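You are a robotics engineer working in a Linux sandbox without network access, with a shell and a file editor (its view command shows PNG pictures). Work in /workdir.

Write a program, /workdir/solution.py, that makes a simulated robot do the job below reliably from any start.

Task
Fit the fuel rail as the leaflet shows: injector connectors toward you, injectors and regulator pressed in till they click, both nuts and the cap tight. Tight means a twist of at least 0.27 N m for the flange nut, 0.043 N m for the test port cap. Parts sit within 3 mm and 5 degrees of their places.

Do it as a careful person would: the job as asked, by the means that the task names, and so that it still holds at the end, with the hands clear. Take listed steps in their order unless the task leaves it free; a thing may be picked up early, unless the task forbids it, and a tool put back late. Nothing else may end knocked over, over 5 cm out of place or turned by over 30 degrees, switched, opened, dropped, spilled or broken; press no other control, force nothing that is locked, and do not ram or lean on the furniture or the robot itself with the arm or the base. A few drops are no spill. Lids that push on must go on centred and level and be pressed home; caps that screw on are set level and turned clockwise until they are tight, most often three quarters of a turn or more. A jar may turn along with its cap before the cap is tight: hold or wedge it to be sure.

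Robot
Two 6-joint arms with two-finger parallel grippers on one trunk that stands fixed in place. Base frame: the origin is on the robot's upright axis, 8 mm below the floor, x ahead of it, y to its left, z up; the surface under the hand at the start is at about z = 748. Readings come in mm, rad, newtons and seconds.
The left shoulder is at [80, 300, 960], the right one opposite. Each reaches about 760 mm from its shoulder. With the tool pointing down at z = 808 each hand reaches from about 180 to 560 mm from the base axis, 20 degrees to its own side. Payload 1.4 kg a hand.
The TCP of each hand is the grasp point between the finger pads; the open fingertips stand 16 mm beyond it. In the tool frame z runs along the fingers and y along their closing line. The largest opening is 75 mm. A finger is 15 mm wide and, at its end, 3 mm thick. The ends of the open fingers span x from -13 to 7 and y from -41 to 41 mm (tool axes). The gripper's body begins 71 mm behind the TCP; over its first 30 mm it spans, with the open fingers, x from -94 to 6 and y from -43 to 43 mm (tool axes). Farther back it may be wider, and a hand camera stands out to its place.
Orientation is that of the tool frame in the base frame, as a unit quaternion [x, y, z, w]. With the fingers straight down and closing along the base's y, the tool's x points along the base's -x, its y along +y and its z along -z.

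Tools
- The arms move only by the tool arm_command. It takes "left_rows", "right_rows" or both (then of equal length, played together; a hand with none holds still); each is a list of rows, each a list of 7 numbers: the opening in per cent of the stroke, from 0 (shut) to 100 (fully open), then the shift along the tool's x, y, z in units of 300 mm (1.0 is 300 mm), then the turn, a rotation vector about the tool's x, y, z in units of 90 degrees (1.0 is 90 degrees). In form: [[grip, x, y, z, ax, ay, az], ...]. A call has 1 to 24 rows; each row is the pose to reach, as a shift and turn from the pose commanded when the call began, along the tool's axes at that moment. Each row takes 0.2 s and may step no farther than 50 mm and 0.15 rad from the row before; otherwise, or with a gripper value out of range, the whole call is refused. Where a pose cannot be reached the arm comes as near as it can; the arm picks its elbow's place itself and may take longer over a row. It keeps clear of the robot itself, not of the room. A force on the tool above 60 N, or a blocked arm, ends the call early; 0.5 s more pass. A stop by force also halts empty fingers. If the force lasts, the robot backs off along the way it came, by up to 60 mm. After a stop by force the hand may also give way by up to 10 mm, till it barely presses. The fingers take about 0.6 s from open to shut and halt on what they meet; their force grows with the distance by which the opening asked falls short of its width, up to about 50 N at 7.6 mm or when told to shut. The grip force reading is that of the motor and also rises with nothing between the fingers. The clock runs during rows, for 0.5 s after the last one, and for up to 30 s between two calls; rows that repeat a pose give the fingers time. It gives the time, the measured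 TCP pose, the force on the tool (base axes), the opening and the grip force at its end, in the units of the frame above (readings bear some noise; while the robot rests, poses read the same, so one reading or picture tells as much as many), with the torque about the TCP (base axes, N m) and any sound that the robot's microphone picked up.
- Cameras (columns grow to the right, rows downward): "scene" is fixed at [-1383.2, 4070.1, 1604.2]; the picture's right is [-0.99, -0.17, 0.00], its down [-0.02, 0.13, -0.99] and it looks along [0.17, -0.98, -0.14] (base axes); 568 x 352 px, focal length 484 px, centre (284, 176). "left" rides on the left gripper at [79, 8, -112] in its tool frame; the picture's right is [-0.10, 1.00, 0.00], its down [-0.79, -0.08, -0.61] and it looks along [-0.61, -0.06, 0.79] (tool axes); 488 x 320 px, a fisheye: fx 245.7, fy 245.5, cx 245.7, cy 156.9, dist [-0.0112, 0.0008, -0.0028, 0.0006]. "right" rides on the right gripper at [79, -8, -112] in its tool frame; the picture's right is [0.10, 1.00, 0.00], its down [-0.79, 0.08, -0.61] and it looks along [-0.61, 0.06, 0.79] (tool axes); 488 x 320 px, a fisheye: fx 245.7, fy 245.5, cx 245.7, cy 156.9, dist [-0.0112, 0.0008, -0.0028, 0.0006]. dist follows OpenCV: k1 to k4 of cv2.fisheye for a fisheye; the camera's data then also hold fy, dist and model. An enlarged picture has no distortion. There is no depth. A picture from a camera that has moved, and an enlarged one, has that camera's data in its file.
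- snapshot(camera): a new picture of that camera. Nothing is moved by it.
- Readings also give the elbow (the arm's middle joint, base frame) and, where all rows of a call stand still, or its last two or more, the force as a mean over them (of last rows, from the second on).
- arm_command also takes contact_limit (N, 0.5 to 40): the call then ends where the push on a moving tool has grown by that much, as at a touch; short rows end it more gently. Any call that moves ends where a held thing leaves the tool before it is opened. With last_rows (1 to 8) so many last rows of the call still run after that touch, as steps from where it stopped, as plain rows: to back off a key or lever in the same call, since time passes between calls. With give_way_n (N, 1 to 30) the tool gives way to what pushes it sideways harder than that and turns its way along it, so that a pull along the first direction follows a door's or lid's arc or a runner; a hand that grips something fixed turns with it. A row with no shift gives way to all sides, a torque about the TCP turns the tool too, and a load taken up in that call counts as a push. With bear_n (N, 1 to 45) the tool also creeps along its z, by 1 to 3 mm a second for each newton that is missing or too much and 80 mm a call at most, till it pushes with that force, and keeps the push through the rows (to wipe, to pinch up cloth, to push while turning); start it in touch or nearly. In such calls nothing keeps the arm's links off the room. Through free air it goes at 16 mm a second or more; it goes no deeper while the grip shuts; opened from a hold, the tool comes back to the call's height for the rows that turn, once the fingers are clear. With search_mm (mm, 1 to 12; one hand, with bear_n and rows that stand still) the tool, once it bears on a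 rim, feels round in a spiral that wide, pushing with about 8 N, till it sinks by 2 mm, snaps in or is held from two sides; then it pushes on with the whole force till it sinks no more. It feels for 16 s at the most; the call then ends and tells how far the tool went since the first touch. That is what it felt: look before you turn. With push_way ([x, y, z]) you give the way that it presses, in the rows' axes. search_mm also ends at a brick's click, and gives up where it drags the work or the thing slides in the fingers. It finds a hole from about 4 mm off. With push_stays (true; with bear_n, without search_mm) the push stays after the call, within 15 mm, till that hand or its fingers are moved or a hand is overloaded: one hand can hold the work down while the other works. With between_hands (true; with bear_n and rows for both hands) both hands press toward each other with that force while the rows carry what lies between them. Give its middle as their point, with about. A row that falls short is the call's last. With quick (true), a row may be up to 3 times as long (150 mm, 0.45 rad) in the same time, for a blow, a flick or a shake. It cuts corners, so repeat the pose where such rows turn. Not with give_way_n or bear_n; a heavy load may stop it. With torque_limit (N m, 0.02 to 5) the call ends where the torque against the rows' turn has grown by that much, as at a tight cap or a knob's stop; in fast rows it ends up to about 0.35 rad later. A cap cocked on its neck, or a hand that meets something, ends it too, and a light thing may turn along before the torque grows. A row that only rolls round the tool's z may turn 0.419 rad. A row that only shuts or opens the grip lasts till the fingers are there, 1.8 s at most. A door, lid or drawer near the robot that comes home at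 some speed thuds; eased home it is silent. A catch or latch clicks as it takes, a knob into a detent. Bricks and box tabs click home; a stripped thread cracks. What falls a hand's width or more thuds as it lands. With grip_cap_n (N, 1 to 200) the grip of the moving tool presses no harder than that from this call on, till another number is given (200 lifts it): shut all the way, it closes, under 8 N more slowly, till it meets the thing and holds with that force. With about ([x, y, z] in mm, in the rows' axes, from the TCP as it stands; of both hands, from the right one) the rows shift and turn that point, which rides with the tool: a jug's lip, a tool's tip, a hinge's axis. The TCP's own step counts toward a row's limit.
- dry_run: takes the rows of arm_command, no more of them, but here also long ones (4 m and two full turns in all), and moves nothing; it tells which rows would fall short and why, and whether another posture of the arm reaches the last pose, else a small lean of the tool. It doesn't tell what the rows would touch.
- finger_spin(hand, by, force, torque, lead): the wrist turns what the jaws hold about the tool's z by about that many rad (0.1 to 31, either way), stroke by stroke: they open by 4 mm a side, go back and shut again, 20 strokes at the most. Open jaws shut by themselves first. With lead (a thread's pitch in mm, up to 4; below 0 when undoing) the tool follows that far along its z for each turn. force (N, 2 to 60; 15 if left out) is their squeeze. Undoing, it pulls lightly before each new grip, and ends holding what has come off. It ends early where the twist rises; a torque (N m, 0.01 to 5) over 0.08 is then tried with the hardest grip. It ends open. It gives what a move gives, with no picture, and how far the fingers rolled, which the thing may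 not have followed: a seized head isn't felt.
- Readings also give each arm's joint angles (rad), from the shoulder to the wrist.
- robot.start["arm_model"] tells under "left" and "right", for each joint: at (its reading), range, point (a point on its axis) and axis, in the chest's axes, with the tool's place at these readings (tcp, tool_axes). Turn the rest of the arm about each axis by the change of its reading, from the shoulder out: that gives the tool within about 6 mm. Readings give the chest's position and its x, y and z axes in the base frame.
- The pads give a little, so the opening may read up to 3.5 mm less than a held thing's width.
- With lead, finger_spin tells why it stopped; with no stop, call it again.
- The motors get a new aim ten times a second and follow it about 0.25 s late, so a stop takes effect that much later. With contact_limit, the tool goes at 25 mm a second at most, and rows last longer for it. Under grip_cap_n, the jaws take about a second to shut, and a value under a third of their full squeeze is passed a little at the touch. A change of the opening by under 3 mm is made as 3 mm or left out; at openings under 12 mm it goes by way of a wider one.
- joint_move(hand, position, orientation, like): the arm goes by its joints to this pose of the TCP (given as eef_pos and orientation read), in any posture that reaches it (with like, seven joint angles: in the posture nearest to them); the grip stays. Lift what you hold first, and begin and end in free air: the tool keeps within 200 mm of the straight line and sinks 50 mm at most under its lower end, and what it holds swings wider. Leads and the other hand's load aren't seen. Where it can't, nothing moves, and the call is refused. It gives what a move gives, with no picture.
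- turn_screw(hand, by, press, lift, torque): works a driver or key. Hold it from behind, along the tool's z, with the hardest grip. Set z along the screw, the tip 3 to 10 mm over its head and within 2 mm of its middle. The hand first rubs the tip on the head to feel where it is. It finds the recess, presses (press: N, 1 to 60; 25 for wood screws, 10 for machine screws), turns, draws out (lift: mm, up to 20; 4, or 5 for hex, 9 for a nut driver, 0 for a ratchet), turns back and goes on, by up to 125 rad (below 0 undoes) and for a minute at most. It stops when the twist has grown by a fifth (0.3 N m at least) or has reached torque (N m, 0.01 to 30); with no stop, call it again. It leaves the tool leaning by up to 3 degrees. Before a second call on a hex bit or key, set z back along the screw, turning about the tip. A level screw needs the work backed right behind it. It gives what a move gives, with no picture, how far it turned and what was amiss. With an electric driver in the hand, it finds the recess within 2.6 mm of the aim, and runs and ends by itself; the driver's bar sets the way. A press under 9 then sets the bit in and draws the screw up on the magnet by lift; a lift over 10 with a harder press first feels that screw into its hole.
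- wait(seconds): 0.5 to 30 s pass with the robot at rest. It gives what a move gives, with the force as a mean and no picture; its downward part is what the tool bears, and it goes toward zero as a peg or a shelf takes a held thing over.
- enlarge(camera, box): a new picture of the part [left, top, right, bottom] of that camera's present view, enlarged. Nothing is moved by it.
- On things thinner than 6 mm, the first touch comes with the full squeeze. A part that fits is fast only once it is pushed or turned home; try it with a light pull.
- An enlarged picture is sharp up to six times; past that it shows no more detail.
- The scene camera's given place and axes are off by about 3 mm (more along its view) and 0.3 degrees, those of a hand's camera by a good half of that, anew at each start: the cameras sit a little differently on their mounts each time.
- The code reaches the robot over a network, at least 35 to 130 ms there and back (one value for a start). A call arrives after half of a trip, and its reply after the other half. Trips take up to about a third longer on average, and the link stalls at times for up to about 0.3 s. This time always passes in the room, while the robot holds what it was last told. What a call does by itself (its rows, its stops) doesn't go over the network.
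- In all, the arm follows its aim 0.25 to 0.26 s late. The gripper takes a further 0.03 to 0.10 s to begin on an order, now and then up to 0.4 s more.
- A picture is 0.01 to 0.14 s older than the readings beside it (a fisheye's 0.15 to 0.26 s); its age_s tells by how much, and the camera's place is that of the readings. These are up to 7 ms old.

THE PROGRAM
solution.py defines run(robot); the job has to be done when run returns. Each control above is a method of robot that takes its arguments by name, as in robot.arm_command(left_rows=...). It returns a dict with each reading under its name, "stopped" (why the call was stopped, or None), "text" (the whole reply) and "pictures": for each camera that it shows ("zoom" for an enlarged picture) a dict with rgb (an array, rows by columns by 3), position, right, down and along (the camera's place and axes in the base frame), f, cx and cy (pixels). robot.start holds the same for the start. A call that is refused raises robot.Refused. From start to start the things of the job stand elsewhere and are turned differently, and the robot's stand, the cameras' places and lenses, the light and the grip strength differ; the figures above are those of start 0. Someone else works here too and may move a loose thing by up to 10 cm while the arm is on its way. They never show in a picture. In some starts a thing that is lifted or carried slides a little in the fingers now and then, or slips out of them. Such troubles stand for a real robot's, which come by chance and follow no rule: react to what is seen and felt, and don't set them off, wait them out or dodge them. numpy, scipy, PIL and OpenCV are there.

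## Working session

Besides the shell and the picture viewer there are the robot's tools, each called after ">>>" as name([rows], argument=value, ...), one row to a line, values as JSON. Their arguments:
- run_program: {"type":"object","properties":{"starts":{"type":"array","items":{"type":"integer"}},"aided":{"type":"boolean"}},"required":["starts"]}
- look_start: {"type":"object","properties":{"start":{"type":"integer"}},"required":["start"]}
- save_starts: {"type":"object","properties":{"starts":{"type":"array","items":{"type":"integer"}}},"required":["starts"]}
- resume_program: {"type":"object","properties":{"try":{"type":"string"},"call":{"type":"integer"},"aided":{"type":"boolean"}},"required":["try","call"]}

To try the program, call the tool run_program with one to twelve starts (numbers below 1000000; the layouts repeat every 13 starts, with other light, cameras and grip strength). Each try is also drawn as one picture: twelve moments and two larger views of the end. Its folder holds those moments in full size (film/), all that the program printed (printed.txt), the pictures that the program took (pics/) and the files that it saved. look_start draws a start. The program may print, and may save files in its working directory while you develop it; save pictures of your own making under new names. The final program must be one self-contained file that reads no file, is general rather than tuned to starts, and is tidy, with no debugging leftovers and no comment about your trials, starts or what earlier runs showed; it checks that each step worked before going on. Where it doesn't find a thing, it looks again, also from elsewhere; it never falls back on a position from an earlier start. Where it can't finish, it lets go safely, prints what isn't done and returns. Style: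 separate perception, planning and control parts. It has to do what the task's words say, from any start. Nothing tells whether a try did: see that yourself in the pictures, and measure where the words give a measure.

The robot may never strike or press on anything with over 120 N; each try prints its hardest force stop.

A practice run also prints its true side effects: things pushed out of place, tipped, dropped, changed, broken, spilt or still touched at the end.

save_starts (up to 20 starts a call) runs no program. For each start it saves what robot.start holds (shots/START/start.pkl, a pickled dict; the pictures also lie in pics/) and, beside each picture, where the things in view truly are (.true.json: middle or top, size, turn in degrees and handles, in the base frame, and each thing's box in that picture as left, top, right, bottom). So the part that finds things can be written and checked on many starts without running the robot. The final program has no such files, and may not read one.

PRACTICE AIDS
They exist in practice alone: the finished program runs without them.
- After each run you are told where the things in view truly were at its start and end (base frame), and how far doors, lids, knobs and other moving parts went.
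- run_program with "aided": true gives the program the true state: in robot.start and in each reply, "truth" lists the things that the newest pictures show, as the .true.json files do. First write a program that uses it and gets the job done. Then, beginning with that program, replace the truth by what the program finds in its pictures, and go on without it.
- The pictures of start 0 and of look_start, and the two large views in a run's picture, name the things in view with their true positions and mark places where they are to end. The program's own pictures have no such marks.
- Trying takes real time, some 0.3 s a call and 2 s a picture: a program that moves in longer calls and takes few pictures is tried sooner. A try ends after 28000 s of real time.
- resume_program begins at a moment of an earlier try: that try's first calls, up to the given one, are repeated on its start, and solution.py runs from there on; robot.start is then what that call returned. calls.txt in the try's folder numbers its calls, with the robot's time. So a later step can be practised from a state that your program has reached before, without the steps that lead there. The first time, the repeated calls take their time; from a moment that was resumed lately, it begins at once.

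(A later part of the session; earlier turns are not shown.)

```bash
cd /workdir; cat src/f_search.py src/g_planning.py
```

```text
TABLE_LOW, TABLE_HIGH = np.array([180.0, -790.0]), np.array([940.0, 790.0])


class PlanView:
    """The pictures' edges as seen from straight above, sharp for what lies at one height."""

    STEP, PADDED = 2.0, (900, 500)

    def __init__(self, pictures, z):
        self.places = level_grid(TABLE_LOW, TABLE_HIGH, self.STEP, z)
        self.size = tuple(((TABLE_HIGH - TABLE_LOW) // self.STEP + 1).astype(int)[::-1])
        total, weights = np.zeros(self.size + (4,), np.float32), np.zeros(self.size, np.float32)
        for picture in pictures:
            pixels, sight = picture.project(self.places), picture.eye - self.places
            weight = picture.shows(pixels) * np.clip(sight[:, 2] * 300 ** 2 / length(sight) ** 3, 0, 1) ** 2
            weight = cv2.erode(weight.reshape(self.size).astype(np.float32), np.ones((3, 3)))
            image = picture.sample(picture.smooth(0.7), pixels).reshape(self.size + (3,))
            total += edge_directions(image) * weight[..., None]
            weights += weight
        self.field = spread_edges(total / (weights[..., None] + 0.02), 1.5)
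        self.spectrum = fft.rfft2(self.field, self.PADDED, axes=(0, 1))

    def matches(self, thing, height, yaws, allowed, count):
        """The thing at the places and yaws at which its level edges of that height match best."""
        edges = thing.shape.edges
        edges = edges[(np.abs(edges[:, 2] - height) < 1) & (np.abs(edges[:, 5]) < 0.01) & (edges[:, 8] == 0)]
        best, best_yaw = np.zeros(len(self.places)), np.zeros(len(self.places))
        for yaw in yaws:
            points, run = (part @ rot(2, yaw).T for part in (edges[:, :3] * thing.scale, edges[:, 3:6]))
            template = np.zeros(self.PADDED + (4,), np.float32)
            column, row = np.rint(-points[:, :2] / self.STEP).astype(int).T
            np.add.at(template, (row, column), edge_pattern(run) / len(edges))
            scores = fft.irfft2(np.einsum('ijk,ijk->ij', self.spectrum, fft.rfft2(template, axes=(0, 1))))
            scores = scores[:self.size[0], :self.size[1]].ravel()
            best_yaw[scores > best] = yaw
            best = np.maximum(best, scores)
        rows = np.argsort(-best)[:40000]
        rows = rows[allowed(self.places[rows])]
        return [thing.at(pose(self.places[i] - height * thing.scale * Z, rot(2, best_yaw[i])))
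                for i in rows[summits(self.places[rows], best[rows], 12, count)]]


def best_views(pictures, points, others, count):
    """The pictures that show most of the points, from near and from above."""
    merits = []
    for picture in pictures:
        sight = picture.eye - points.mean(axis=0)
        merits.append(picture.sees(points, others, 3).mean() * (0.3 + unit(sight)[2]) / length(sight))
    return [pictures[i] for i in np.argsort(merits)[::-1][:count] if merits[i] > 0]


def upright_doubt(shift, yaw_deg):
    """Covariance of the pose of a thing that stands on a known surface."""
    return spread((shift, shift, 0.7), (0.2, 0.2, yaw_deg))


def load_of(block):
    """The small parts at their spots on a block."""
    spots = {'seal block': [('seal', spot) for spot in SEAL_SPOTS],
             'parts block': [('spacer', spot) for spot in SPACER_SPOTS] + [('nut', spot) for spot in NUT_SPOTS]
             + [('cap', CAP_SPOT)]}.get(block.kind, [])
    return [make(kind, pose(block.point(spot), axes_of(block.frame)), block.scale) for kind, spot in spots]


def find_standing(kind, pictures, manifold, others):
    """Searches the table for one of the big things; None if it isn't seen."""
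    height, colour, rise, least = {
        'seal block': (SEAL_BLOCK_TOP, None, 0, 0.45), 'parts block': (PARTS_BLOCK_TOP, None, 0, 0.45),
        'rail': (BAR_TOP, 'blue', -6, 0.4), 'driver': (STAND_TOP, 'orange', 75, 0.25), 'leaflet': (0, None, 0, 0.3)}[kind]
    leaflet = kind == 'leaflet'

    def allowed(places):
        local = manifold.local(places)
        behind = (local[:, 0] > PLATE[1][0] + 30) & (np.abs(local[:, 1]) < 350)
        free = np.all([thing.distance(places) > 5 for thing in others], axis=0)
        if colour:
            free &= tint_share(pictures, places + rise * manifold.scale * Z, others, colour) > 0.3
        return free & (behind | (not leaflet))

    plan = PlanView(pictures, manifold.place[2] + height * manifold.scale)
    starts = plan.matches(make(kind, np.eye(4), 0.93 if leaflet else manifold.scale), height,
                          (np.arange(-45, 46, 2) if leaflet else np.arange(0, 360, 3)) * DEG, allowed, 5)
    if leaflet:
        starts = [make(kind, start.frame, scale) for start in starts for scale in (0.88, 0.93, 0.98)]
    else:
        starts += [start.at(start.frame @ pose(axes=rot(2, np.pi))) for start in starts]
    found = []
    for start in starts:
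        views = best_views(pictures, start.point(start.shape.edges[::40, :3]), others, 6)
        if views:
            fit = fit_edges(start, views, upright_doubt(10, 3), others, blurs=(3, 2, 1, 0.8))
            parts = [fit_edges(part, views, upright_doubt(2, 20), blurs=(1.5, 0.8)).match for part in load_of(fit.thing)]
            found.append((min(1, fit.count / 200) * np.mean([fit.match] * (len(parts) + 1) + parts), fit.thing))
    dbg(kind, np.array([f[0] for f in found]))  #dev
    score, thing = max(found, key=lambda pair: pair[0], default=(0, None))
    return thing if score > least else None


def seen_share(pictures, places, others, evidence):
    """The mean of evidence(picture, pixels, distances) over the pictures that show each place."""
    total, count = np.zeros(len(places)), np.zeros(len(places))
    for picture in pictures:
        distances = length(places - picture.eye)
        rows = np.flatnonzero(picture.shows(picture.project(places)) & (distances < 600))
        rows = rows[picture.sees(places[rows], others, hand=False)]
        weight = np.minimum(330 / distances[rows], 1) ** 2
        total[rows] += weight * evidence(picture, picture.project(places[rows]), distances[rows])
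        count[rows] += weight
    return total / (count + 0.7)


def tint_share(pictures, places, others, colour):
    return seen_share(pictures, places, others, lambda picture, pixels, _: picture.sample(
        cv2.GaussianBlur(picture.tint(colour), (0, 0), 3), pixels))


def green_spots(pictures, table, others, count):
    """Places above the table that look green in all pictures, the clearest first."""
    places = []
    for picture in pictures:
        _, _, sizes, middles = cv2.connectedComponentsWithStats((picture.tint('green') > 0.5).astype(np.uint8))
        rays = picture.rays(middles[1:][sizes[1:, 4] > 5])
        rays = rays[rays[:, 2] < -0.2]
        places += [picture.eye + rays * (table + z - picture.eye[2]) / rays[:, 2:] for z in range(8, 130, 3)]
    places = np.vstack(places)
    places = places[((places[:, :2] > TABLE_LOW) & (places[:, :2] < TABLE_HIGH)).all(axis=1)]
    places = places[np.all([thing.distance(places) > 3 for thing in others], axis=0)]
    scores = tint_share(pictures, places, others, 'green')
    dbg('green', scores[summits(places, scores, 30, count)])  #dev
    return places[summits(places, scores - 0.2, 30, count)]


def round_spots(pictures, places, radius, others, count):
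    """The places at which the outline of a ball shows best in all pictures."""
    angles = np.arange(16) * np.pi / 8
    ring = np.column_stack([np.cos(angles), np.sin(angles)])
    pattern = np.column_stack([np.cos(2 * angles), np.sin(2 * angles)]) / len(ring)

    def outline(picture, pixels, distances):
        rim = pixels[:, None] + (radius * picture.focal[0] / distances)[:, None, None] * ring
        return np.einsum('npk,pk->n', picture.sample(picture.edge_field(1.5)[..., :2], rim), pattern)

    places = places[np.all([thing.distance(places) > 0.7 * radius for thing in others], axis=0)]
    scores = seen_share(pictures, places, others, outline)
    dbg('round', scores[summits(places, scores, 1.5 * radius, count)])  #dev
    return places[summits(places, scores, 1.5 * radius, count)]


def attitudes(tilts_deg, turns, rolls=1):
    """Rotations that tip a thing by the tilts toward evenly spaced sides, rolled about its own axis."""
    return np.array([rot(2, 2 * np.pi * turn / count) @ rot(1, tilt) @ rot(2, 2 * np.pi * roll / rolls)
                     for tilt in np.array(tilts_deg) * DEG for count in [max(1, round(turns * np.sin(tilt)))]
                     for turn in range(count) for roll in range(rolls)])


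def settle(starts, pictures, others, merit=lambda fit: fit.match):
    """The best of the edge fits from several starts, with its merit."""
    per_mm = np.mean([picture.focal[0] / length(starts[0].place - picture.eye) for picture in pictures])
    blurs = np.maximum(per_mm * np.array([2.5, 1.5, 1, 0.6, 0.3]), 0.8)
    fits = [fit_edges(start, pictures, spread_at(spread(4, 12), start.place - start.middle), others, blurs)
            for start in starts]
    return max(((fit, merit(fit) * min(1, fit.count / 50)) for fit in fits), key=lambda pair: pair[1])


def pose_injector(spot, pictures, scale, others):
    """The injector whose green part is at the spot, from its colours and then its edges."""
    depths = [picture.depth(others) for picture in pictures]
    floor = others[0].place[2]

    def colours(frames):
        total = 0.0
        for colour, points, weight in (('green', INJECTOR_GREEN, 1), ('green', INJECTOR_PLAIN, -0.5),
                                       ('red', INJECTOR_RED, 0.4)):
            points = placed(frames, points * scale)
            total -= np.maximum(floor - points[..., 2].min(axis=-1), 0) / 20
            for picture, depth in zip(pictures, depths):
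                pixels = picture.project(points)
                hidden = ~picture.inside(pixels) | (picture.sample(depth, pixels / 4) < length(points - picture.eye) - 2)
                tint = np.where(hidden, 0.5, picture.sample(picture.tint(colour), pixels))
                total += weight * tint.mean(axis=-1) / len(pictures)
        return total

    middle = pose(-INJECTOR_GREEN.mean(axis=0) * scale)
    frames = pose(spot, attitudes(np.arange(0, 181, 15), 24, 12))
    frames = frames[np.argsort(-colours(frames @ middle))[:60]]
    random = np.random.default_rng(0)
    for size in (1, 1, 0.8, 0.6, 0.5, 0.4, 0.3):
        steps = random.normal(size=(40 * len(frames), 6)) * size * [2, 2, 2, 0.12, 0.12, 0.12]
        steps[:len(frames)] = 0
        trials = nudged(np.tile(frames, (40, 1, 1)), steps)
        scores = colours(trials @ middle).reshape(40, -1)
        frames = trials.reshape(40, -1, 4, 4)[scores.argmax(axis=0), np.arange(len(frames))]
    marks = placed(frames, np.array([30 * Z, -30 * X])).reshape(-1, 6)
    starts = [make('injector', frames[i] @ middle, scale) for i in summits(marks, scores.max(axis=0) + 1, 9, 5)]
    return settle(starts, pictures, others, lambda fit: (2 * fit.match + colours(fit.thing.frame[None])[0]) / 3)


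def pose_round(kind, spot, pictures, scale, others):
    """The turned part whose middle is near the spot, however it lies."""
    ticks = np.arange(-6, 7, 3.0)
    shifts = np.stack(np.meshgrid(ticks, ticks, ticks), axis=-1).reshape(-1, 3)
    starts = []
    for axes in attitudes((0, 75, 90, 105, 180) if kind == 'regulator' else (0, 90, 180), 20):
        guess = make(kind, pose(spot, axes) @ pose(-SHAPES[kind].middle * scale), scale)
        scores = sweep(guess, pictures, guess.place + shifts, 2, tile=1e4, samples=40)
        starts.append((scores.max(), guess.at(shifted(guess.frame, shifts[scores.argmax()]))))
    starts.sort(key=lambda start: -start[0])
    return settle([start for _, start in starts[:6]], pictures, others)
# =============================================================================
# Planning
# =============================================================================

JOINT_REACH = np.array([450.0, 450.0, 350.0, 240.0, 170.0, 90.0])    # mm of travel that a rad stands for
JOINT_MARGIN = 0.06


class World:
    """What is known to be on the table."""

    def __init__(self):
        self.things, self.manifold = [], None

    @property
    def table(self):
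        return self.manifold.place[2]

    @property
    def scale(self):
        return self.manifold.scale

    def of_kind(self, *kinds):
        return [thing for thing in self.things if thing.kind in kinds]

    def without(self, *left_out):
        return [self.manifold] + [thing for thing in self.things if not any(thing is other for other in left_out)]

    def solids(self, *left_out):
        return [thing for thing in self.without(*left_out) if thing.kind != 'unknown']

    def ground(self, points):
        """The points dropped onto the table, the manifold or a block."""
        eye = np.array([500.0, 0.0, 1e5])
        rays = unit(np.column_stack([points[:, :2], np.full(len(points), self.table)]) - eye)
        hits = [thing.first_hit(eye, rays) for thing in [self.manifold] + self.of_kind('seal block', 'parts block')]
        return np.column_stack([points[:, :2], np.maximum(eye[2] + np.min(hits, axis=0) * rays[:, 2], self.table)])

    def clearance(self, balls, things, horizon=25.0):
        """The least gap between each set of balls (..., n, 4) and the table or the things."""
        flat = balls.reshape(-1, 4)
        gaps = flat[:, 2] - self.table
        reach = horizon + flat[:, 3].max(initial=0)
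        for thing in things:
            offset = flat[:, :3] - thing.middle
            rows = np.flatnonzero(np.einsum('ij,ij->i', offset, offset) < (length(thing.size) / 2 + reach) ** 2)
            if len(rows):
                gaps[rows] = np.minimum(gaps[rows], thing.distance(flat[rows, :3], reach))
        return np.minimum((gaps - flat[:, 3]).reshape(balls.shape[:-1]).min(axis=-1), horizon)


def arm_balls(model, q, tool_balls):
    """The bulk of the forearm and wrist, and of balls that ride with the tool."""
    joints = model.kinematics.chain(q + model.offsets)[1] + model.shift
    elbow, knuckle, centre = (joints[..., k, None, :] for k in (2, 3, 4))
    links = np.concatenate([elbow + np.linspace(0.4, 1, 4)[:, None] * (knuckle - elbow), centre], axis=-2)
    links = np.concatenate([links, np.full(links.shape[:-1] + (1,), 48.0)], axis=-1)
    return np.concatenate([links, placed(model.tool(q), tool_balls)], axis=-2)


def travel_length(a, b):
    return length((b - a) * JOINT_REACH)


class Router:
    """Finds free ways for one arm with the balls that ride with its tool."""

    def __init__(self, world, model, things, tool_balls):
        self.world, self.model, self.things, self.tool_balls = world, model, things, tool_balls

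    def gaps(self, q):
        gaps = self.world.clearance(arm_balls(self.model, q, self.tool_balls), self.things)
        return np.where(place_of(self.model.tool(q))[..., 0] > 190, gaps, -1.0)

    def _free(self, a, b, ends):
        """The wanted gap shrinks toward the ends of the way to the gaps that these have."""
        q = np.linspace(a, b, int(travel_length(a, b) / 9) + 2)
        wanted = np.min([np.minimum(gap - 1 + 0.12 * travel_length(end, q), 16) for end, gap in ends], axis=0)
        return all((self.gaps(q[rows]) >= wanted[rows]).all() for rows in (slice(None, None, 5), slice(None)))

    def route(self, start, goal):
        """Joint readings to pass from start to goal; None if no way is found."""
        ends = [(q, float(self.gaps(q))) for q in (start, goal)]
        if self._free(start, goal, ends):
            return [goal]
        exits = [self._exits(q, ends) for q in (start, goal)]
        ways = [[a, b] for a in exits[0] for b in exits[1]]
        ways += [[a, self._raised((a + b) / 2, lift), b] for a, b in ways[:12] for lift in (60, 130)]
        ways += [[a, self._hub((a + b) / 2), b] for a in exits[0] for b in exits[1]]
        ways = [way for way in ways if all(q is not None for q in way)]
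        ways.sort(key=lambda way: sum(map(travel_length, [start] + way, way + [goal])))
        for way in ways[:250]:
            if all(self._free(a, b, ends) for a, b in zip(way, way[1:])):
                return way + [goal]
        return None

    def _exits(self, q, ends):
        """The posture itself, and postures in freer air to which it has a straight way."""
        tool = self.model.tool(q)
        inward = unit((self.model.kinematics.base - place_of(tool)) * [1, 1, 0])
        ways = [Z, -axis_of(tool), unit(Z + inward), unit(Z - axis_of(tool)), inward]
        options, margin = self.model.solve(shifted(tool, np.array([d * way for d in (35, 80, 150) for way in ways])))
        return [q] + [option for option in options[margin > 0.03] if self._free(q, option, ends)]

    def _raised(self, q, lift):
        raised, margin = self.model.solve(shifted(self.model.tool(q), lift * Z))
        return raised if margin > 0.03 else None

    @staticmethod
    def _hub(q):
        """A drawn-in, high posture facing the same way."""
        return np.array([q[0], 0.1, -0.15, 1.05, q[4] / 2, q[5]])


def camera_poses(target, distances, aims):
    """Camera poses all round a target that put it at the given angles above the picture's middle."""
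    grid = np.meshgrid(np.arange(0, 360, 22.5) * DEG, np.array([25, 38, 50, 62, 74, 86]) * DEG, distances,
                       np.arange(0, 360, 22.5) * DEG, aims, indexing='ij')
    azimuth, elevation, distance, roll, aim = (values.ravel() for values in grid)
    axes = rot(2, azimuth) @ rot(1, np.pi / 2 + elevation) @ rot(2, roll)
    return pose(target - distance[:, None] * axes[..., 2], axes @ rot(0, -aim))


def plan_view(router, start, points, distances, earlier=(), steepness=0.0):
    """Joint readings from which the camera sees most of the points, unlike the earlier camera poses.

    Returns them with their merit, or None.
    """
    model, target = router.model, points.mean(axis=0)
    cameras = camera_poses(target, distances, (0.2, 0.36))
    q, margin = model.solve(cameras @ inverse(model.mount))
    rows = np.flatnonzero((margin > 2 * JOINT_MARGIN) & (np.abs(q[:, 0]) < 1.3))
    if not len(rows):
        return None
    cameras, q = cameras[rows], q[rows]
    eyes, members = np.unique(np.round(place_of(cameras)), axis=0, return_inverse=True)
    seen = np.ones((len(eyes), len(points)), bool)
    for eye, row in zip(eyes, seen):
        for thing in router.things:
            if length(np.cross(thing.middle - eye, unit(target - eye))) < length(thing.size) / 2 + 60:
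                row &= thing.first_hit(eye, unit(points - eye)) > length(points - eye) - 1
    local = (points - place_of(cameras)[:, None]) @ axes_of(cameras)
    sideways, upward = np.arctan2(local[..., 0], local[..., 2]), -np.arctan2(local[..., 1], local[..., 2])
    framed = (np.abs(sideways) < 0.85) & (upward < 0.6) & ((upward > 0.05) | (np.abs(sideways) < 0.2) & (upward > -0.2))
    shown = (seen[members.ravel()] & framed).mean(axis=1)
    sight = unit(target - place_of(cameras))
    merit = 2 * shown - travel_length(start, q) / 2500 - length(target - place_of(cameras)) / 900
    merit = merit - steepness * sight[:, 2]
    if len(earlier):
        earlier = np.array(earlier)
        parallax = angle_between(sight[:, None], target - place_of(earlier)).min(axis=1)
        twist = angle_between(axis_of(cameras, 0)[:, None], axis_of(earlier, 0)).min(axis=1)
        merit = merit + 1.5 * np.minimum(parallax, 0.7) + 0.3 * np.minimum(twist, 0.7)
    order = np.argsort(-merit)
    order = order[shown[order] > 0.25]
    for chunk in np.array_split(order, len(order) // 60 + 1):
        free = chunk[router.gaps(q[chunk]) > 18] if len(chunk) else chunk
        if len(free):
            return q[free[0]], merit[free[0]]
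    return None
```

```bash
cd /workdir; cat src/h_control.py src/i_survey.py; cat dev/build.py dev/wrap.py
```

```text
# =============================================================================
# Control
# =============================================================================

class Setback(Exception):
    """A step didn't work; the job looks again and tries once more."""


def eased(total):
    """Progress from 0 to 1 after each row, for a way of total full-speed rows."""
    count = 1
    while True:
        rows = np.arange(count)
        speeds = np.minimum(np.minimum(0.45 * (rows + 1), 0.1 * 2.0 ** np.minimum(rows[::-1], 5)), 1)
        if speeds.sum() >= total:
            return np.cumsum(speeds) / speeds.sum()
        count += 1


class Arm:
    """Moves one arm to true poses in spite of its soft joints and their friction.

    Each joint trails its command by a dead band, on the side given by its last motion;
    the command leads by as much.  What is left over near the work is taken up by a trim.
    """

    DEAD_BAND = np.array([0.05, 0.24, 0.24, 0.55, 0.53, 0.53]) * DEG
    REVERSAL = 0.12 * DEG
    STIFFNESS = np.array([320.0, 320.0, 320.0, 40.0, 40.0, 40.0]) * 1000    # N mm per rad
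    READING_NOISE = np.r_[[0.0005] * 6, [0.15] * 3, [0.0008] * 3]

    def __init__(self, robot, side):
        self.robot, self.side, self.kinematics = robot, side, Kinematics(side)
        self.lens = robot.start['pictures'][side]
        self._read(robot.start)
        camera = pose(self.lens['position'], rotation(rotation_vector(
            np.column_stack([self.lens[axis] for axis in ('right', 'down', 'along')]))))
        self.model = ArmModel(self.kinematics, self.q, inverse(self.kinematics.forward(self.q)) @ camera)
        self.asked = FULL_OPENING
        self._restart()

    def _restart(self):
        self.intended, self.command = self.q, self.kinematics.forward(self.q)
        self.way, self.preload, self.trim = np.zeros(6), np.zeros(6), np.zeros(3)

    def _read(self, reply):
        side, sign = self.side, self.kinematics.sign
        angles = reply[side + '_joint angles']
        q = np.array([-sign * angles[0], angles[1], angles[3] - np.pi / 2, angles[4],
                      sign * (angles[5] - np.pi / 2), -sign * angles[6]])
        read = pose(reply[side + '_eef_pos'], Rotation.from_quat(reply[side + '_orientation']).as_matrix())
        system = np.vstack([np.eye(6), self.kinematics.jacobian(q)]) / self.READING_NOISE[:, None]
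        misses = np.r_[np.zeros(6), difference(read, self.kinematics.forward(q))] / self.READING_NOISE
        self.q = q + np.linalg.lstsq(system, misses, rcond=None)[0]
        self.width, self.text = reply[side + '_width'], reply['text']
        self.force = np.array(reply.get(side + '_mean force', reply[side + '_force']))
        self.torque = np.array(reply[side + '_wrist_torque'])

    @property
    def tool(self):
        return self.model.tool(self.q)

    @property
    def intended_tool(self):
        return self.model.tool(self.intended)

    def shortfall(self, point=ORIGIN):
        """From where a point of the tool is to where it was meant to be."""
        return carry(self.intended_tool, point) - carry(self.tool, point)

    def play(self, path, openings=None, preloads=0.0, **options):
        """Runs through rows of joint readings, with the fingers' openings and the joints' preloads."""
        openings = np.broadcast_to(self.asked if openings is None else openings, len(path))
        commands = []
        for q, self.preload in zip(path, np.broadcast_to(preloads, np.shape(path))):
            self.way, self.intended = np.clip(self.way + (q - self.intended) / self.REVERSAL, -1, 1), q
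            commands.append(shifted(self.kinematics.forward(q + self.way * self.DEAD_BAND + self.preload), self.trim))
        heard = ''
        for first in range(0, len(path), 24):
            chunk = np.array(commands[first:first + 24])
            steps = inverse(self.command) @ chunk
            rows = np.column_stack([100 * openings[first:first + 24] / FULL_OPENING, place_of(steps) / 300,
                                    rotation_vector(axes_of(steps)) / (np.pi / 2)])
            reply = self.robot.arm_command(**{self.side + '_rows': rows.tolist()}, **options)
            self._read(reply)
            self.command, self.asked, heard = chunk[-1], openings[first + len(chunk) - 1], heard + self.text
            if reply['stopped'] or 'out of reach' in self.text:
                self._restart()
                raise Setback(f'the {self.side} arm was stopped: {reply["stopped"] or "out of reach"}')
        self.text = heard

    def _paced(self, path, pace):
        """Rows along a finely sampled path, of at most pace mm or its equal in turning."""
        steps = difference(*(self.kinematics.forward(part) for part in (path[1:], path[:-1])))
        cost = np.maximum(length(steps[:, :3]), 340 * length(steps[:, 3:])) / pace
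        progress = np.r_[0, np.cumsum(cost + 1e-9)]
        marks = eased(progress[-1]) * progress[-1]
        return np.column_stack([np.interp(marks, progress, joint) for joint in path.T])

    def travel(self, route, opening=None, pace=33.0):
        """Goes by the joints through free air, and learns where the robot takes its command to be."""
        legs = [self._paced(np.linspace(a, b, 30), pace) for a, b in zip([self.intended, *route], route)]
        self.trim = np.zeros(3)
        self.play(np.vstack(legs + [route[-1]]), opening)
        self.intended = (self.intended + self.q) / 2
        self.command = self.kinematics.forward(self.intended + self.way * self.DEAD_BAND)

    def rows(self, tools, pace):
        path, margin = self.model.solve(tools)
        if margin[1:].min() < 0.012:
            raise Setback(f'the {self.side} arm cannot reach there')
        return self._paced(path, pace)

    def line(self, goal, pace=8.0, point=ORIGIN):
        """Rows that take a point of the tool on a straight line to where it is at the goal pose."""
        start = self.intended_tool @ pose(point)
        steps = np.linspace(0, 1, 16)[:, None] * difference(goal @ pose(point), start)
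        return self.rows(nudged(start, steps) @ pose(-point), pace)

    def glide(self, goal, opening=None, pace=8.0, point=ORIGIN, trimming=0.0):
        """Goes on a straight line, making up for the given share of the present shortfall."""
        rows = self.line(goal, pace, point)
        self.trim = self.trim + trimming * np.clip(self.shortfall(point), -4, 4)
        self.play(np.vstack([rows, rows[-1]]), opening)

    def grip(self, opening, **options):
        self.play([self.intended] * 3, opening, self.preload, **options)

    def blank_picture(self, data):
        return Picture(data, self.model.camera(self.q), Thing('hand', hand_shape(round(self.width)), self.tool))

    def look(self, points=None, margin=6.0):
        """A picture of all that the camera sees, or one enlarged on the points with a margin in mm."""
        if points is None:
            return self.blank_picture(self.robot.snapshot(camera=self.side)['pictures'][self.side])
        view = self.blank_picture(self.lens)
        pixels = np.clip(view.project(points), 0, view.size)
        low, high = pixels.min(axis=0), pixels.max(axis=0)
        half = (high - low) / 2 + margin * view.focal / length(points - view.eye).min()
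        half = np.minimum(np.maximum(half.max(), 38), view.size / 2)
        middle = np.clip((low + high) / 2, half, view.size - half)
        box = [int(round(value)) for value in (*(middle - half), *(middle + half))]
        return self.blank_picture(self.robot.enlarge(camera=self.side, box=box)['pictures']['zoom'])
# =============================================================================
# The job
# =============================================================================

LANDMARKS = np.array([(0, y, BOSS_TOP + 1) for y in BOSS_Y] + [(STUD_X, y, STUD_TOP + 1) for y in STUD_Y]
                     + [(x, y, 58.5) for x in (-32, 100) for y in (-170, 0, 170)]
                     + [(-64, y, 7) for y in (-200, 0, 200)])
STOCK = {'seal block': 1, 'parts block': 1, 'driver': 1, 'leaflet': 1, 'rail': 1, 'injector': 4, 'regulator': 1}


class Station:
    """The two arms and what they know of the table: moves them about and makes them look."""

    def __init__(self, robot):
        self.arms = {side: Arm(robot, side) for side in ('left', 'right')}
        self.world = World()
        self.calibration = Calibration({side: arm.model for side, arm in self.arms.items()})
        self.album, self.active = [], None

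    @staticmethod
    def parking(arm):
        return np.array([0.45 * arm.kinematics.sign, 0.0, 0.0, 1.35, 0, 0])

    def router(self, arm):
        return Router(self.world, arm.model, self.world.without(), hand_balls(arm.asked))

    def park(self):
        if self.active:
            self.go(self.active, self.parking(self.active))
            self.active = None

    def go(self, arm, q):
        if arm is not self.active:
            self.park()
        self.active = arm
        route = self.router(arm).route(arm.intended, q)
        if route is None:
            raise Setback(f'the {arm.side} arm finds no way')
        arm.travel(route)

    def gauge_camera(self, arm):
        views = []
        for opening in (14, 40, FULL_OPENING):
            arm.grip(opening)
            tips = carry(arm.tool, [(x, y * (opening / 2 + 14), z) for x, z in ((6, -35), (-25, 0), (6, 16))
                                    for y in (-1, 1)])
            views.append((arm.look(tips), arm.width))
        match = fit_mount(arm.model, arm.q, views)
        note('mount', views=views, match=match, mount=arm.model.mount, side=arm.side, q=arm.q)  #dev
        return match

    def sight_manifold(self, arm):
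        pictures = [arm.look()]
        self.album.append((arm, arm.q, pictures[0]))
        if self.calibration.count(arm.side):
            pictures.append(arm.look(self.world.manifold.point(LANDMARKS), 15))
        found = self.calibration.sight(arm.side, arm.q, pictures)
        self.world.manifold = self.calibration.manifold
        dbg('sight', arm.side, found, arm.model.errors[:6] / DEG, arm.model.errors[6:12])  #dev
        note('sight', side=arm.side, q=arm.q, way=arm.way, lag=arm.kinematics.solve(arm.command)[0] - arm.q, pictures=pictures, found=found, sighting=self.calibration.sightings[-1:])  #dev
        return found

    def calibrate(self, arm):
        sign = arm.kinematics.sign
        for q in ([-0.6, 0.35, -0.37, 1.4, 0, -0.3], [-0.8, 0.45, -0.5, 1.4, 0, -0.35], [-0.3, 0.25, -0.2, 1.35, 0, -0.2]):
            arm.travel([np.array(q) * [sign, 1, 1, 1, sign, sign]])
            if self.gauge_camera(arm) and self.sight_manifold(arm):
                break
        else:
            raise Setback('the manifold is not to be seen')
        self.world.things = [make('unknown', self.world.manifold.frame, 1.0)]
        cameras = [arm.model.camera(arm.q)]
        for _ in range(12):
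            if self.calibration.count(arm.side) >= 8:
                break
            q, _ = plan_view(self.router(arm), arm.q, self.world.manifold.point(LANDMARKS), (270, 340, 420), cameras)
            self.go(arm, q)
            cameras.append(arm.model.camera(arm.q))
            self.sight_manifold(arm)
        self.park()

    def pictures(self):
        for arm, q, picture in self.album:
            picture.repose(arm.model.camera(q))
        return [picture for _, _, picture in self.album]

    def view(self, points, distances, earlier=(), steepness=0.0, arms=None):
        """Takes the best placed arm to where its camera sees the points, and returns that arm."""
        options = []
        for arm in arms or self.arms.values():
            found = plan_view(self.router(arm), arm.intended, points, distances, earlier, steepness)
            if found:
                options.append((found[1] + 0.4 * (arm is self.active), arm, found[0]))
        if not options:
            raise Setback('there is no view of that place')
        _, arm, q = max(options, key=lambda option: option[0])
        self.go(arm, q)
        return arm

    def table_points(self, step, centre=ORIGIN, radius=np.inf):
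        """A grid on what the arms can reach of the table."""
        points = level_grid((215, -700), (820, 700), step, self.world.table)
        reach = np.min([length(points - arm.kinematics.base) for arm in self.arms.values()], axis=0)
        near = (reach < 800) & (length((points - centre)[:, :2]) < radius)
        return self.world.ground(points[near & (self.world.manifold.local(points)[:, 0] < 240)])

    def cover(self, points, pictures, times):
        """Adds pictures until each point shows in so many of them, as far as that can be done."""
        things = self.world.solids()
        points = points[np.all([thing.distance(points) > 6 for thing in things], axis=0)]

        def shown(picture):
            return picture.sees(points, things) & (length(points - picture.eye) < 470)

        counts = sum(map(shown, pictures), np.zeros(len(points), int))
        while (counts < times).any():
            left = points[counts < times]
            seed = left[np.argmax((length(left[:, None] - left) < 130).sum(axis=1))]
            patch = (length(points - seed) < 130) & (counts < times)
            earlier = [picture.camera for picture in pictures if picture.sees(seed[None], things)[0]]
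            try:
                arm = self.view(points[patch][::patch.sum() // 20 + 1], (260, 330, 400), earlier, 0.5)
                pictures.append(arm.look())
                gained = shown(pictures[-1])
            except Setback:
                gained = np.zeros(len(points), bool)
            dbg('patch', seed, patch.sum(), len(left), gained[patch].sum())  #dev
            counts += gained + times * patch * (gained[patch].sum() < max(4, 0.2 * patch.sum()))
        return pictures

    def inspect(self, kind, spot):
        """Looks closely from several sides; the part of that kind at the spot, or None."""
        world, pictures = self.world, []
        size = SHAPES[kind].size.max() * world.scale
        for _ in range(3):
            points = spot + ring_points(0.15 * size, (0, 0.1 * size), 6)
            arm = self.view(points, (220, 280, 340), [picture.camera for picture in pictures], 1.2)
            pictures.append(arm.look(points, 0.55 * size + 8))
            if len(pictures) > 1:
                fit, merit = (pose_injector(spot, pictures, world.scale, world.solids()) if kind == 'injector'
                              else pose_round(kind, spot, pictures, world.scale, world.solids()))
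                dbg('inspect', kind, spot, merit, fit.match, fit.count)  #dev
                if not 0.3 < merit < 0.55:
                    break
        note('inspect', kind=kind, spot=spot, pictures=pictures, thing=fit.thing, merit=merit, others=world.solids())  #dev
        return fit.thing if merit > 0.42 else None

    def spots(self, kind, pictures, centre, radius):
        """Where a part of that kind may be, the likeliest first."""
        world = self.world
        if kind == 'injector':
            spots = green_spots(pictures, world.table, world.solids(), 4)
            return spots[length((spots - centre)[:, :2]) < radius]
        size = SHAPES[kind].size * world.scale
        places = self.table_points(size[0] / 9, centre, radius)
        low = places[:, 2] < world.table + 35
        return np.vstack([round_spots(pictures, part + 0.45 * size.min() * Z, size[0] / 2, world.solids(), count)
                          for part, count in ((places[low], 5), (places[~low], 2))])

    def hunt(self, kind, pictures, tried, centre=ORIGIN, radius=np.inf):
        """Finds one more part of that kind in the pictures and adds it to the world."""
        for spot in self.spots(kind, pictures, centre, radius):
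            if all(length(spot - other) > 15 for other in tried):
                tried.append(spot)
                thing = self.inspect(kind, spot)
                if thing:
                    self.world.things.append(thing)
                    return thing
        return None

    def survey(self):
        """Finds all that is on the table, with more pictures for as long as something is missing."""
        world, pictures = self.world, self.pictures()
        for times in (1, 3, 5):
            self.cover(self.table_points(25) + 16 * Z, pictures, times)
            for kind in ('seal block', 'parts block', 'rail', 'driver', 'leaflet'):
                if not world.of_kind(kind):
                    others = [world.manifold] + world.of_kind('seal block', 'parts block')
                    thing = find_standing(kind, pictures, world.manifold, others)
                    world.things += [thing, *load_of(thing)] if thing else []
            tried = []
            while len(world.of_kind('injector')) < 4 and self.hunt('injector', pictures, tried):
                pass
            for block in world.of_kind('parts block'):
                upright = make('regulator', pose(block.point(REGULATOR_HOLE - SPIGOT * Z)), world.scale)
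                views = best_views(pictures, upright.middle[None], world.solids(), 5)
                if not world.of_kind('regulator') and views and settle([upright], views, world.solids())[1] > 0.4:
                    world.things += filter(None, [self.inspect('regulator', upright.middle)])
            if not world.of_kind('regulator'):
                self.hunt('regulator', pictures, [])
            missing = [kind for kind, count in STOCK.items() if len(world.of_kind(kind)) < count]
            dbg('missing', missing, len(pictures))  #dev
            if not missing:
                break
        self.album = []
        world.things = world.solids()[1:]
        return missing
"""build.py [final] [exp=dev/x.py] [state=RUN:CALL]"""
import sys,glob,re,base64,zlib
a=dict((x.split('=')+[1])[:2] for x in sys.argv[1:])
parts=[open(f).read().strip('\n') for f in sorted(glob.glob('/workdir/src/[a-z]_*.py'))]
s='\n\n\n'.join(parts)+'\n'
if 'final' in a:
    s=''.join(l for l in s.splitlines(True) if not l.rstrip().endswith('#dev'))
else:
    if 'def run(' not in s: s+='def run(robot): pass\n'
    s+=open('/workdir/dev/wrap.py').read()
    if 'exp' in a: s+=open(a['exp']).read()
    if 'state' in a:
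        r,c=a['state'].split(':'); b=open(glob.glob(f'/workdir/runs/{r}*/state_{c}.pkl')[0],'rb').read()
        s+=f'\nSTATE=({c},{base64.b64encode(zlib.compress(b))!r})\n'
compile(s,'solution.py','exec'); open('/workdir/solution.py','w').write(s); print(len(s.splitlines()),'lines')


# ---- development wrapper ----
import pickle, io, time, traceback, base64, zlib
np.set_printoptions(precision=2, suppress=True, linewidth=170)
U6 = np.array([1, 1, 1, 57.3, 57.3, 57.3])
_print = print
LOG, NOTES, CALLS = [], [], [0]
def dbg(*a):
    with open('dbg.txt', 'a') as f: _print(f'[{CALLS[0]}]', *a, file=f)
def print(*a):
    dbg(*a); _print(*a)
def _slim(r):
    o = {k: v for k, v in r.items() if k not in ('pictures',)}
    if r.get('pictures'): o['pictures'] = {k: {a: b for a, b in v.items() if a != 'rgb'} for k, v in r['pictures'].items()}
    return o
class Recorder:
    def __init__(s, robot):
        s.robot, s.start, s.Refused, s.truth = robot, robot.start, robot.Refused, robot.start.get('truth')
        LOG.append(dict(call=CALLS[0], name='start', reply=_slim(robot.start)))
    def __getattr__(s, name):
        def call(**kw):
            t = time.time()
            r = getattr(s.robot, name)(**kw)
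            CALLS[0] += 1
            if r.get('truth'): s.truth = r['truth']
            for v in r.get('pictures', {}).values(): v['call'] = CALLS[0]
            LOG.append(dict(call=CALLS[0], name=name, kw=kw, reply=_slim(r), wall=time.time() - t))
            x = [l for l in r['text'].split('\n') if l and not re.match(r'(t:|left_|right_|chest|left joints|right joints)', l)]
            if name not in ('snapshot', 'enlarge') and (x or r.get('stopped')): dbg('TEXT', r.get('stopped'), x)
            return r
        return call
class _P(pickle.Pickler):
    def persistent_id(s, o):
        if isinstance(o, Recorder) or type(o).__name__ == 'Recorder': return 'robot'
        if isinstance(o, type) and globals().get(o.__name__) is o: return 'c:' + o.__name__
        if isinstance(o, Shape):
            for k, v in SHAPES.items():
                if v is o: return 's:' + k
        if isinstance(o, np.ndarray) and o.dtype == np.uint8 and o.size > 20000: return 'z:%d,%d' % o.shape[:2]
class _U(pickle.Unpickler):
    robot = None
    def persistent_load(s, k):
        if k == 'robot': return s.robot
        if k[0] == 'z': return np.zeros((*map(int, k[2:].split(',')), 3), np.uint8)
        return globals()[k[2:]] if k[0] == 'c' else SHAPES[k[2:]]
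def dumps(o):
    b = io.BytesIO(); _P(b).dump(o); return b.getvalue()
def loads(b, robot=None):
    u = _U(io.BytesIO(b)); u.robot = robot; return u.load()
def note(tag, **kw):
    NOTES.append(dumps(dict(tag=tag, call=CALLS[0], **kw)))
def checkpoint(job, label=''):
    open(f'state_{CALLS[0]}.pkl', 'wb').write(dumps(job)); dbg('CHECKPOINT', CALLS[0], label, 'cpu %.0f' % time.process_time())
_pic_init = Picture.__init__
def _pic(s, data, camera, hand):
    _pic_init(s, data, camera, hand); s.call = data.get('call')
Picture.__init__ = _pic
Picture.__getstate__ = lambda s: {k: ({} if k in ('_smooth', '_fields') else v) for k, v in s.__dict__.items() if k != 'unhidden'}
STATE = None
_run = run
def run(robot):
    t = time.time()
    if STATE: CALLS[0] = STATE[0]
    rec = Recorder(robot)
    try:
        if 'experiment' in globals(): experiment(rec, loads(zlib.decompress(base64.b64decode(STATE[1])), rec) if STATE else None)
        elif STATE: loads(zlib.decompress(base64.b64decode(STATE[1])), rec).run()
        else: _run(rec)
    except Exception:
        dbg(traceback.format_exc()[-2500:]); _print('CRASH', traceback.format_exc().splitlines()[-1][:150])
    dbg('wall %.0f cpu %.0f calls wall %.0f' % (time.time() - t, time.process_time(), sum(e.get('wall', 0) for e in LOG)))
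    pickle.dump((LOG, NOTES), open('log.pkl', 'wb'))
```

```bash
cd /workdir; cat dev/vt.py dev/fake.py dev/x3.py dev/x1.py dev/par.sh dev/plot.py; ls -la runs/023_start26 runs/022_start13 runs/021_start2; du -sh runs; ls pics | head -50; ls dev/*.pkl
```

```text
import pickle,glob,sys,os,time
for f in sorted(glob.glob('/workdir/src/[a-z]_*.py')): exec(compile(open(f).read(),f,'exec'))
exec(open('/workdir/dev/mounts.py').read())
np.set_printoptions(precision=2,suppress=True,linewidth=170)
def loadlog(n): return pickle.load(open(glob.glob(f'/workdir/runs/{n}*/log.pkl')[0],'rb'))
def sheet(ims,cols,sc=1,labels=None,name='a',flip=False):
    out=[]
    for k,im in enumerate(ims):
        im=im[...,::-1] if im.ndim==3 else np.dstack([im]*3)
        if flip: im=im[::-1,::-1]
        im=cv2.resize(np.ascontiguousarray(im),None,fx=sc,fy=sc,interpolation=cv2.INTER_AREA if sc<1 else cv2.INTER_CUBIC)
        if labels is not None: cv2.putText(im,str(labels[k]),(3,14),0,.5,(0,255,255),1)
        out.append(im)
    H=max(i.shape[0] for i in out); W=max(i.shape[1] for i in out); rows=-(-len(out)//cols); M=np.zeros((rows*H,cols*W,3),np.uint8)
    for k,i in enumerate(out): M[k//cols*H:k//cols*H+i.shape[0],k%cols*W:k%cols*W+i.shape[1]]=i
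    cv2.imwrite(f'/workdir/pics/{name}.png',M)
def readcam(d): return pose(d['position'],Rotation.from_matrix(np.stack([d['right'],d['down'],d['along']],1)).as_matrix())
def readtool(st,side): return pose(st[side+'_eef_pos'],Rotation.from_quat(st[side+'_orientation']).as_matrix())
def overlay(pic,things,others=(),sc=1.5,pitch=5,handmask=False):
    im=cv2.resize(pic.rgb,None,fx=sc,fy=sc,interpolation=cv2.INTER_CUBIC)
    for t in things:
        tr=EdgeTrace(pic,t,[o for o in (*things,*others) if o is not t],pitch)
        for u,v in tr.pixels: cv2.circle(im,(int(((u+.5)*sc-.5)*16),int(((v+.5)*sc-.5)*16)),12,(255,0,0),-1,cv2.LINE_AA,4)
    if handmask:
        g=np.stack(np.meshgrid(np.arange(im.shape[1]),np.arange(im.shape[0])),-1).reshape(-1,2)
        m=np.isfinite(pic.hand.first_hit(pic.eye,pic.rays((g+.5)/sc-.5))).reshape(im.shape[:2]).astype(np.uint8)
        im[m!=cv2.erode(m,np.ones((2,2)))]=(0,255,0)
    return im

def run(robot): pass
_p0=print
exec(open('/workdir/dev/wrap.py').read())
print=_p0
def dbg(*a): print(*a)
def checkpoint(*a): pass
class Run:
    def __init__(s,n):
        s.dir=glob.glob(f'/workdir/runs/{n}'+('' if n.endswith('/') else '*'))[0]; s.log,N=pickle.load(open(s.dir+'/log.pkl','rb')); s.notes=[loads(b) for b in N]; s.by={e['call']:e for e in s.log}
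    def rgb(s,call):
        F=sorted(glob.glob(s.dir+'/pics/*.png'),key=lambda f:int(os.path.basename(f).split('_')[0])); C=[e['call'] for e in s.log if e['name'] in('snapshot','enlarge')]
        return cv2.imread(F[C.index(call)-len(C)])[...,::-1].copy()
    def fill(s,p):
        if getattr(p,'call',None) is not None: p.rgb=s.rgb(p.call)
        return p
    def tagged(s,tag): return [n for n in s.notes if n['tag']==tag]
    def state(s,c=None):
        C=sorted(int(re.findall(r'state_(\d+)',f)[0]) for f in glob.glob(s.dir+'/state_*'))
        return loads(open(f'{s.dir}/state_{C[-1] if c is None else c}.pkl','rb').read())
    def truth(s,upto=10**9):
        T=[]
        for e in s.log:
            if e['call']>upto: break
            for t in e['reply'].get('truth') or []:
                T=[u for u in T if not(u['name']==t['name'] and length(np.subtract(u['centre'],t['centre']))<8)]+[t]
        return T
def survey(n):
    R=Run(('020' if n<2 else '021')+f'_start{n}/'); S=R.state()
    P=[R.fill(p) for p in S.pictures()]
    return R,S,P
def crop(p,c,half=45,out=120):
    u=p.project(np.array(c,float)); h=half*p.focal[0]/length(c-p.eye)
    A=np.array([[out/2/h,0,out/2-u[0]*out/2/h],[0,out/2/h,out/2-u[1]*out/2/h]])
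    return cv2.warpAffine(p.rgb,A,(out,out),flags=cv2.INTER_CUBIC)
class Fake:
    """kinematic stand-in: perfect tracking, black pictures"""
    Refused=RuntimeError
    def __init__(s,arms):
        s.cmd={k:a.command for k,a in arms.items()}; s.width={k:a.width for k,a in arms.items()}; s.lens={k:a.lens for k,a in arms.items()}; s.rows=0; s.calls=0
        for a in arms.values(): a.robot=s; a.DEAD_BAND=np.zeros(6)
    def reply(s):
        r=dict(stopped=None,text='')
        for k,T in s.cmd.items():
            kin=Kinematics(k); q=kin.solve(T)[0]; sg=kin.sign
            r.update({k+'_eef_pos':place_of(T),k+'_orientation':Rotation.from_matrix(axes_of(T)).as_quat(),k+'_width':s.width[k],k+'_force':np.zeros(3),k+'_wrist_torque':np.zeros(3),k+'_joint angles':[-sg*q[0],q[1],0,q[2]+np.pi/2,q[3],sg*q[4]+np.pi/2,-sg*q[5]]})
        return r
    def arm_command(s,**kw):
        for k in s.cmd:
            if k+'_rows' in kw:
                r=np.array(kw[k+'_rows']); P=s.cmd[k]@pose(r[:,1:4]*300,rotation(r[:,4:]*np.pi/2)); d=difference(P,np.concatenate([[s.cmd[k]],P[:-1]]))
                assert length(d[:,:3]).max()<50 and length(d[:,3:]).max()<.15,d
                s.cmd[k]=P[-1]; s.width[k]=r[-1,0]*.75; s.rows+=len(r); s.calls+=1
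        return s.reply()
    def snapshot(s,camera): return dict(pictures={camera:s.lens[camera]})
    def enlarge(s,camera,box): return dict(pictures={'zoom':s.lens[camera]})

def experiment(robot, job):
    S = Station(robot)
    for arm in S.arms.values(): arm.travel([S.parking(arm)])
    arm = S.arms['left']; S.calibrate(arm); checkpoint(S, 'calibrated')
    M = S.world.manifold
    S.world.things = [make('unknown', shifted(M.frame, -50 * Z), 1.0)]
    S.view(M.point(LANDMARKS[[0, 1, 2, 4]]), (200, 240), steepness=1, arms=[arm])
    q0 = arm.intended.copy()
    for k in range(110):
        amp = np.array([.45, .45, .5, .8, .8, .9]) * DEG * (1 if k < 70 else .45)
        q = q0 + amp * np.sin(2 * np.pi * k / np.array([27, 19, 23, 17, 21, 25.]))
        arm.play([q, q])
        note('loop', q=arm.q, intended=q, way=arm.way, cmd=arm.kinematics.solve(arm.command)[0], picture=arm.look(M.point(LANDMARKS[[0, 1, 2, 4, 7, 10]]), 25))
    checkpoint(S, 'end')

def experiment(robot, job):
    S = Station(robot)
    for arm in S.arms.values(): arm.travel([S.parking(arm)])
    for arm in S.arms.values(): S.calibrate(arm)
    checkpoint(S, 'calibrated')
    S.survey(); S.park()
    checkpoint(S, 'surveyed')
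export OMP_NUM_THREADS=1 OPENBLAS_NUM_THREADS=1
(python3 $1 0 1 2 3 4 5 6 > /tmp/a.txt 2>&1 & python3 $1 7 8 9 10 11 12 > /tmp/b.txt 2>&1; wait); cat /tmp/a.txt /tmp/b.txt
def plots(series,cols=3,w=520,h=300,name='a'):
    ims=[]; C=[(200,0,0),(0,140,0),(0,0,220),(200,120,0),(150,0,150),(0,150,150),(0,0,0)]
    for title,lines in series:
        im=np.full((h,w,3),255,np.uint8); xs=np.concatenate([l[0] for l in lines]); ys=np.concatenate([l[1] for l in lines])
        x0,x1,y0,y1=xs.min(),xs.max()+1e-9,ys.min(),ys.max()+1e-9
        f=lambda x,y:(int(45+(x-x0)/(x1-x0)*(w-55)),int(h-20-(y-y0)/(y1-y0)*(h-40)))
        for y in np.linspace(y0,y1,5): cv2.line(im,f(x0,y),f(x1,y),(225,)*3); cv2.putText(im,'%.2f'%y,(0,f(0,y)[1]),0,.35,(0,0,0))
        for x in np.linspace(x0,x1,5): cv2.putText(im,'%.1f'%x,(f(x,0)[0]-15,h-5),0,.35,(0,0,0))
        for c,l in zip(C*5,lines):
            p=[f(*a) for a in zip(l[0],l[1])]
            if len(l)<3: cv2.polylines(im,[np.array(p)],False,c,1,cv2.LINE_AA)
            for a in p: cv2.circle(im,a,2,c,-1)
        cv2.putText(im,title,(50,12),0,.45,(0,0,0)); ims.append(im)
    sheet(ims,cols,name=name)
runs/021_start2:
total 2184
drwxr-xr-x  2 agent agent    4096 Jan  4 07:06 .
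drwxr-xr-x 57 agent agent    4096 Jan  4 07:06 ..
-rw-r--r--  1 agent agent    2309 Jan  1  1970 calls.txt
-rw-r--r--  1 agent agent    2339 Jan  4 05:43 dbg.txt
-rw-r--r--  1 agent agent 1523618 Jan  1  1970 film.png
-rw-r--r--  1 agent agent  527262 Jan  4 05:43 log.pkl
-rw-r--r--  1 agent agent       0 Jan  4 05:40 printed.txt
-rw-r--r--  1 agent agent   76724 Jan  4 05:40 solution.py
-rw-r--r--  1 agent agent   37548 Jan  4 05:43 state_110.pkl
-rw-r--r--  1 agent agent   17911 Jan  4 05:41 state_35.pkl
-rw-r--r--  1 agent agent   27867 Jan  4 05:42 state_70.pkl

runs/022_start13:
total 2804
drwxr-xr-x  2 agent agent    4096 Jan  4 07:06 .
drwxr-xr-x 57 agent agent    4096 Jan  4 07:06 ..
-rw-r--r--  1 agent agent    5491 Jan  1  1970 calls.txt
-rw-r--r--  1 agent agent    5091 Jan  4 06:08 dbg.txt
-rw-r--r--  1 agent agent 1535732 Jan  1  1970 film.png
-rw-r--r--  1 agent agent 1165930 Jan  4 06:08 log.pkl
-rw-r--r--  1 agent agent       0 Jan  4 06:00 printed.txt
-rw-r--r--  1 agent agent   94161 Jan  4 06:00 solution.py
-rw-r--r--  1 agent agent   19262 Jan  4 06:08 state_249.pkl
-rw-r--r--  1 agent agent   27824 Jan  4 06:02 state_70.pkl

runs/023_start26:
total 2728
drwxr-xr-x  2 agent agent    4096 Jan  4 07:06 .
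drwxr-xr-x 57 agent agent    4096 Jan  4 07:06 ..
-rw-r--r--  1 agent agent    5410 Jan  1  1970 calls.txt
-rw-r--r--  1 agent agent     899 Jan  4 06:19 dbg.txt
-rw-r--r--  1 agent agent 1370030 Jan  1  1970 film.png
-rw-r--r--  1 agent agent 1258575 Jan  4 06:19 log.pkl
-rw-r--r--  1 agent agent       0 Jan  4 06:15 printed.txt
-rw-r--r--  1 agent agent   94704 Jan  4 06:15 solution.py
-rw-r--r--  1 agent agent   17863 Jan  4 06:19 state_255.pkl
-rw-r--r--  1 agent agent   17860 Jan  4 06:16 state_34.pkl
341M	runs
a.png
b.png
o1.png
o2.png
scenes0.png
scenes1.png
dev/cal1.pkl
dev/fit2.pkl
dev/fit3.pkl
dev/fit4.pkl
dev/found0.pkl
dev/found1.pkl
dev/found10.pkl
dev/found11.pkl
dev/found12.pkl
dev/found2.pkl
dev/found3.pkl
dev/found4.pkl
dev/found5.pkl
dev/found6.pkl
dev/found7.pkl
dev/found8.pkl
dev/found9.pkl
dev/obs0.pkl
dev/sights.pkl
dev/world0.pkl
dev/world1.pkl
dev/world10.pkl
dev/world11.pkl
dev/world12.pkl
dev/world2.pkl
dev/world3.pkl
dev/world4.pkl
dev/world5.pkl
dev/world6.pkl
dev/world7.pkl
dev/world8.pkl
dev/world9.pkl
dev/x0.pkl
```

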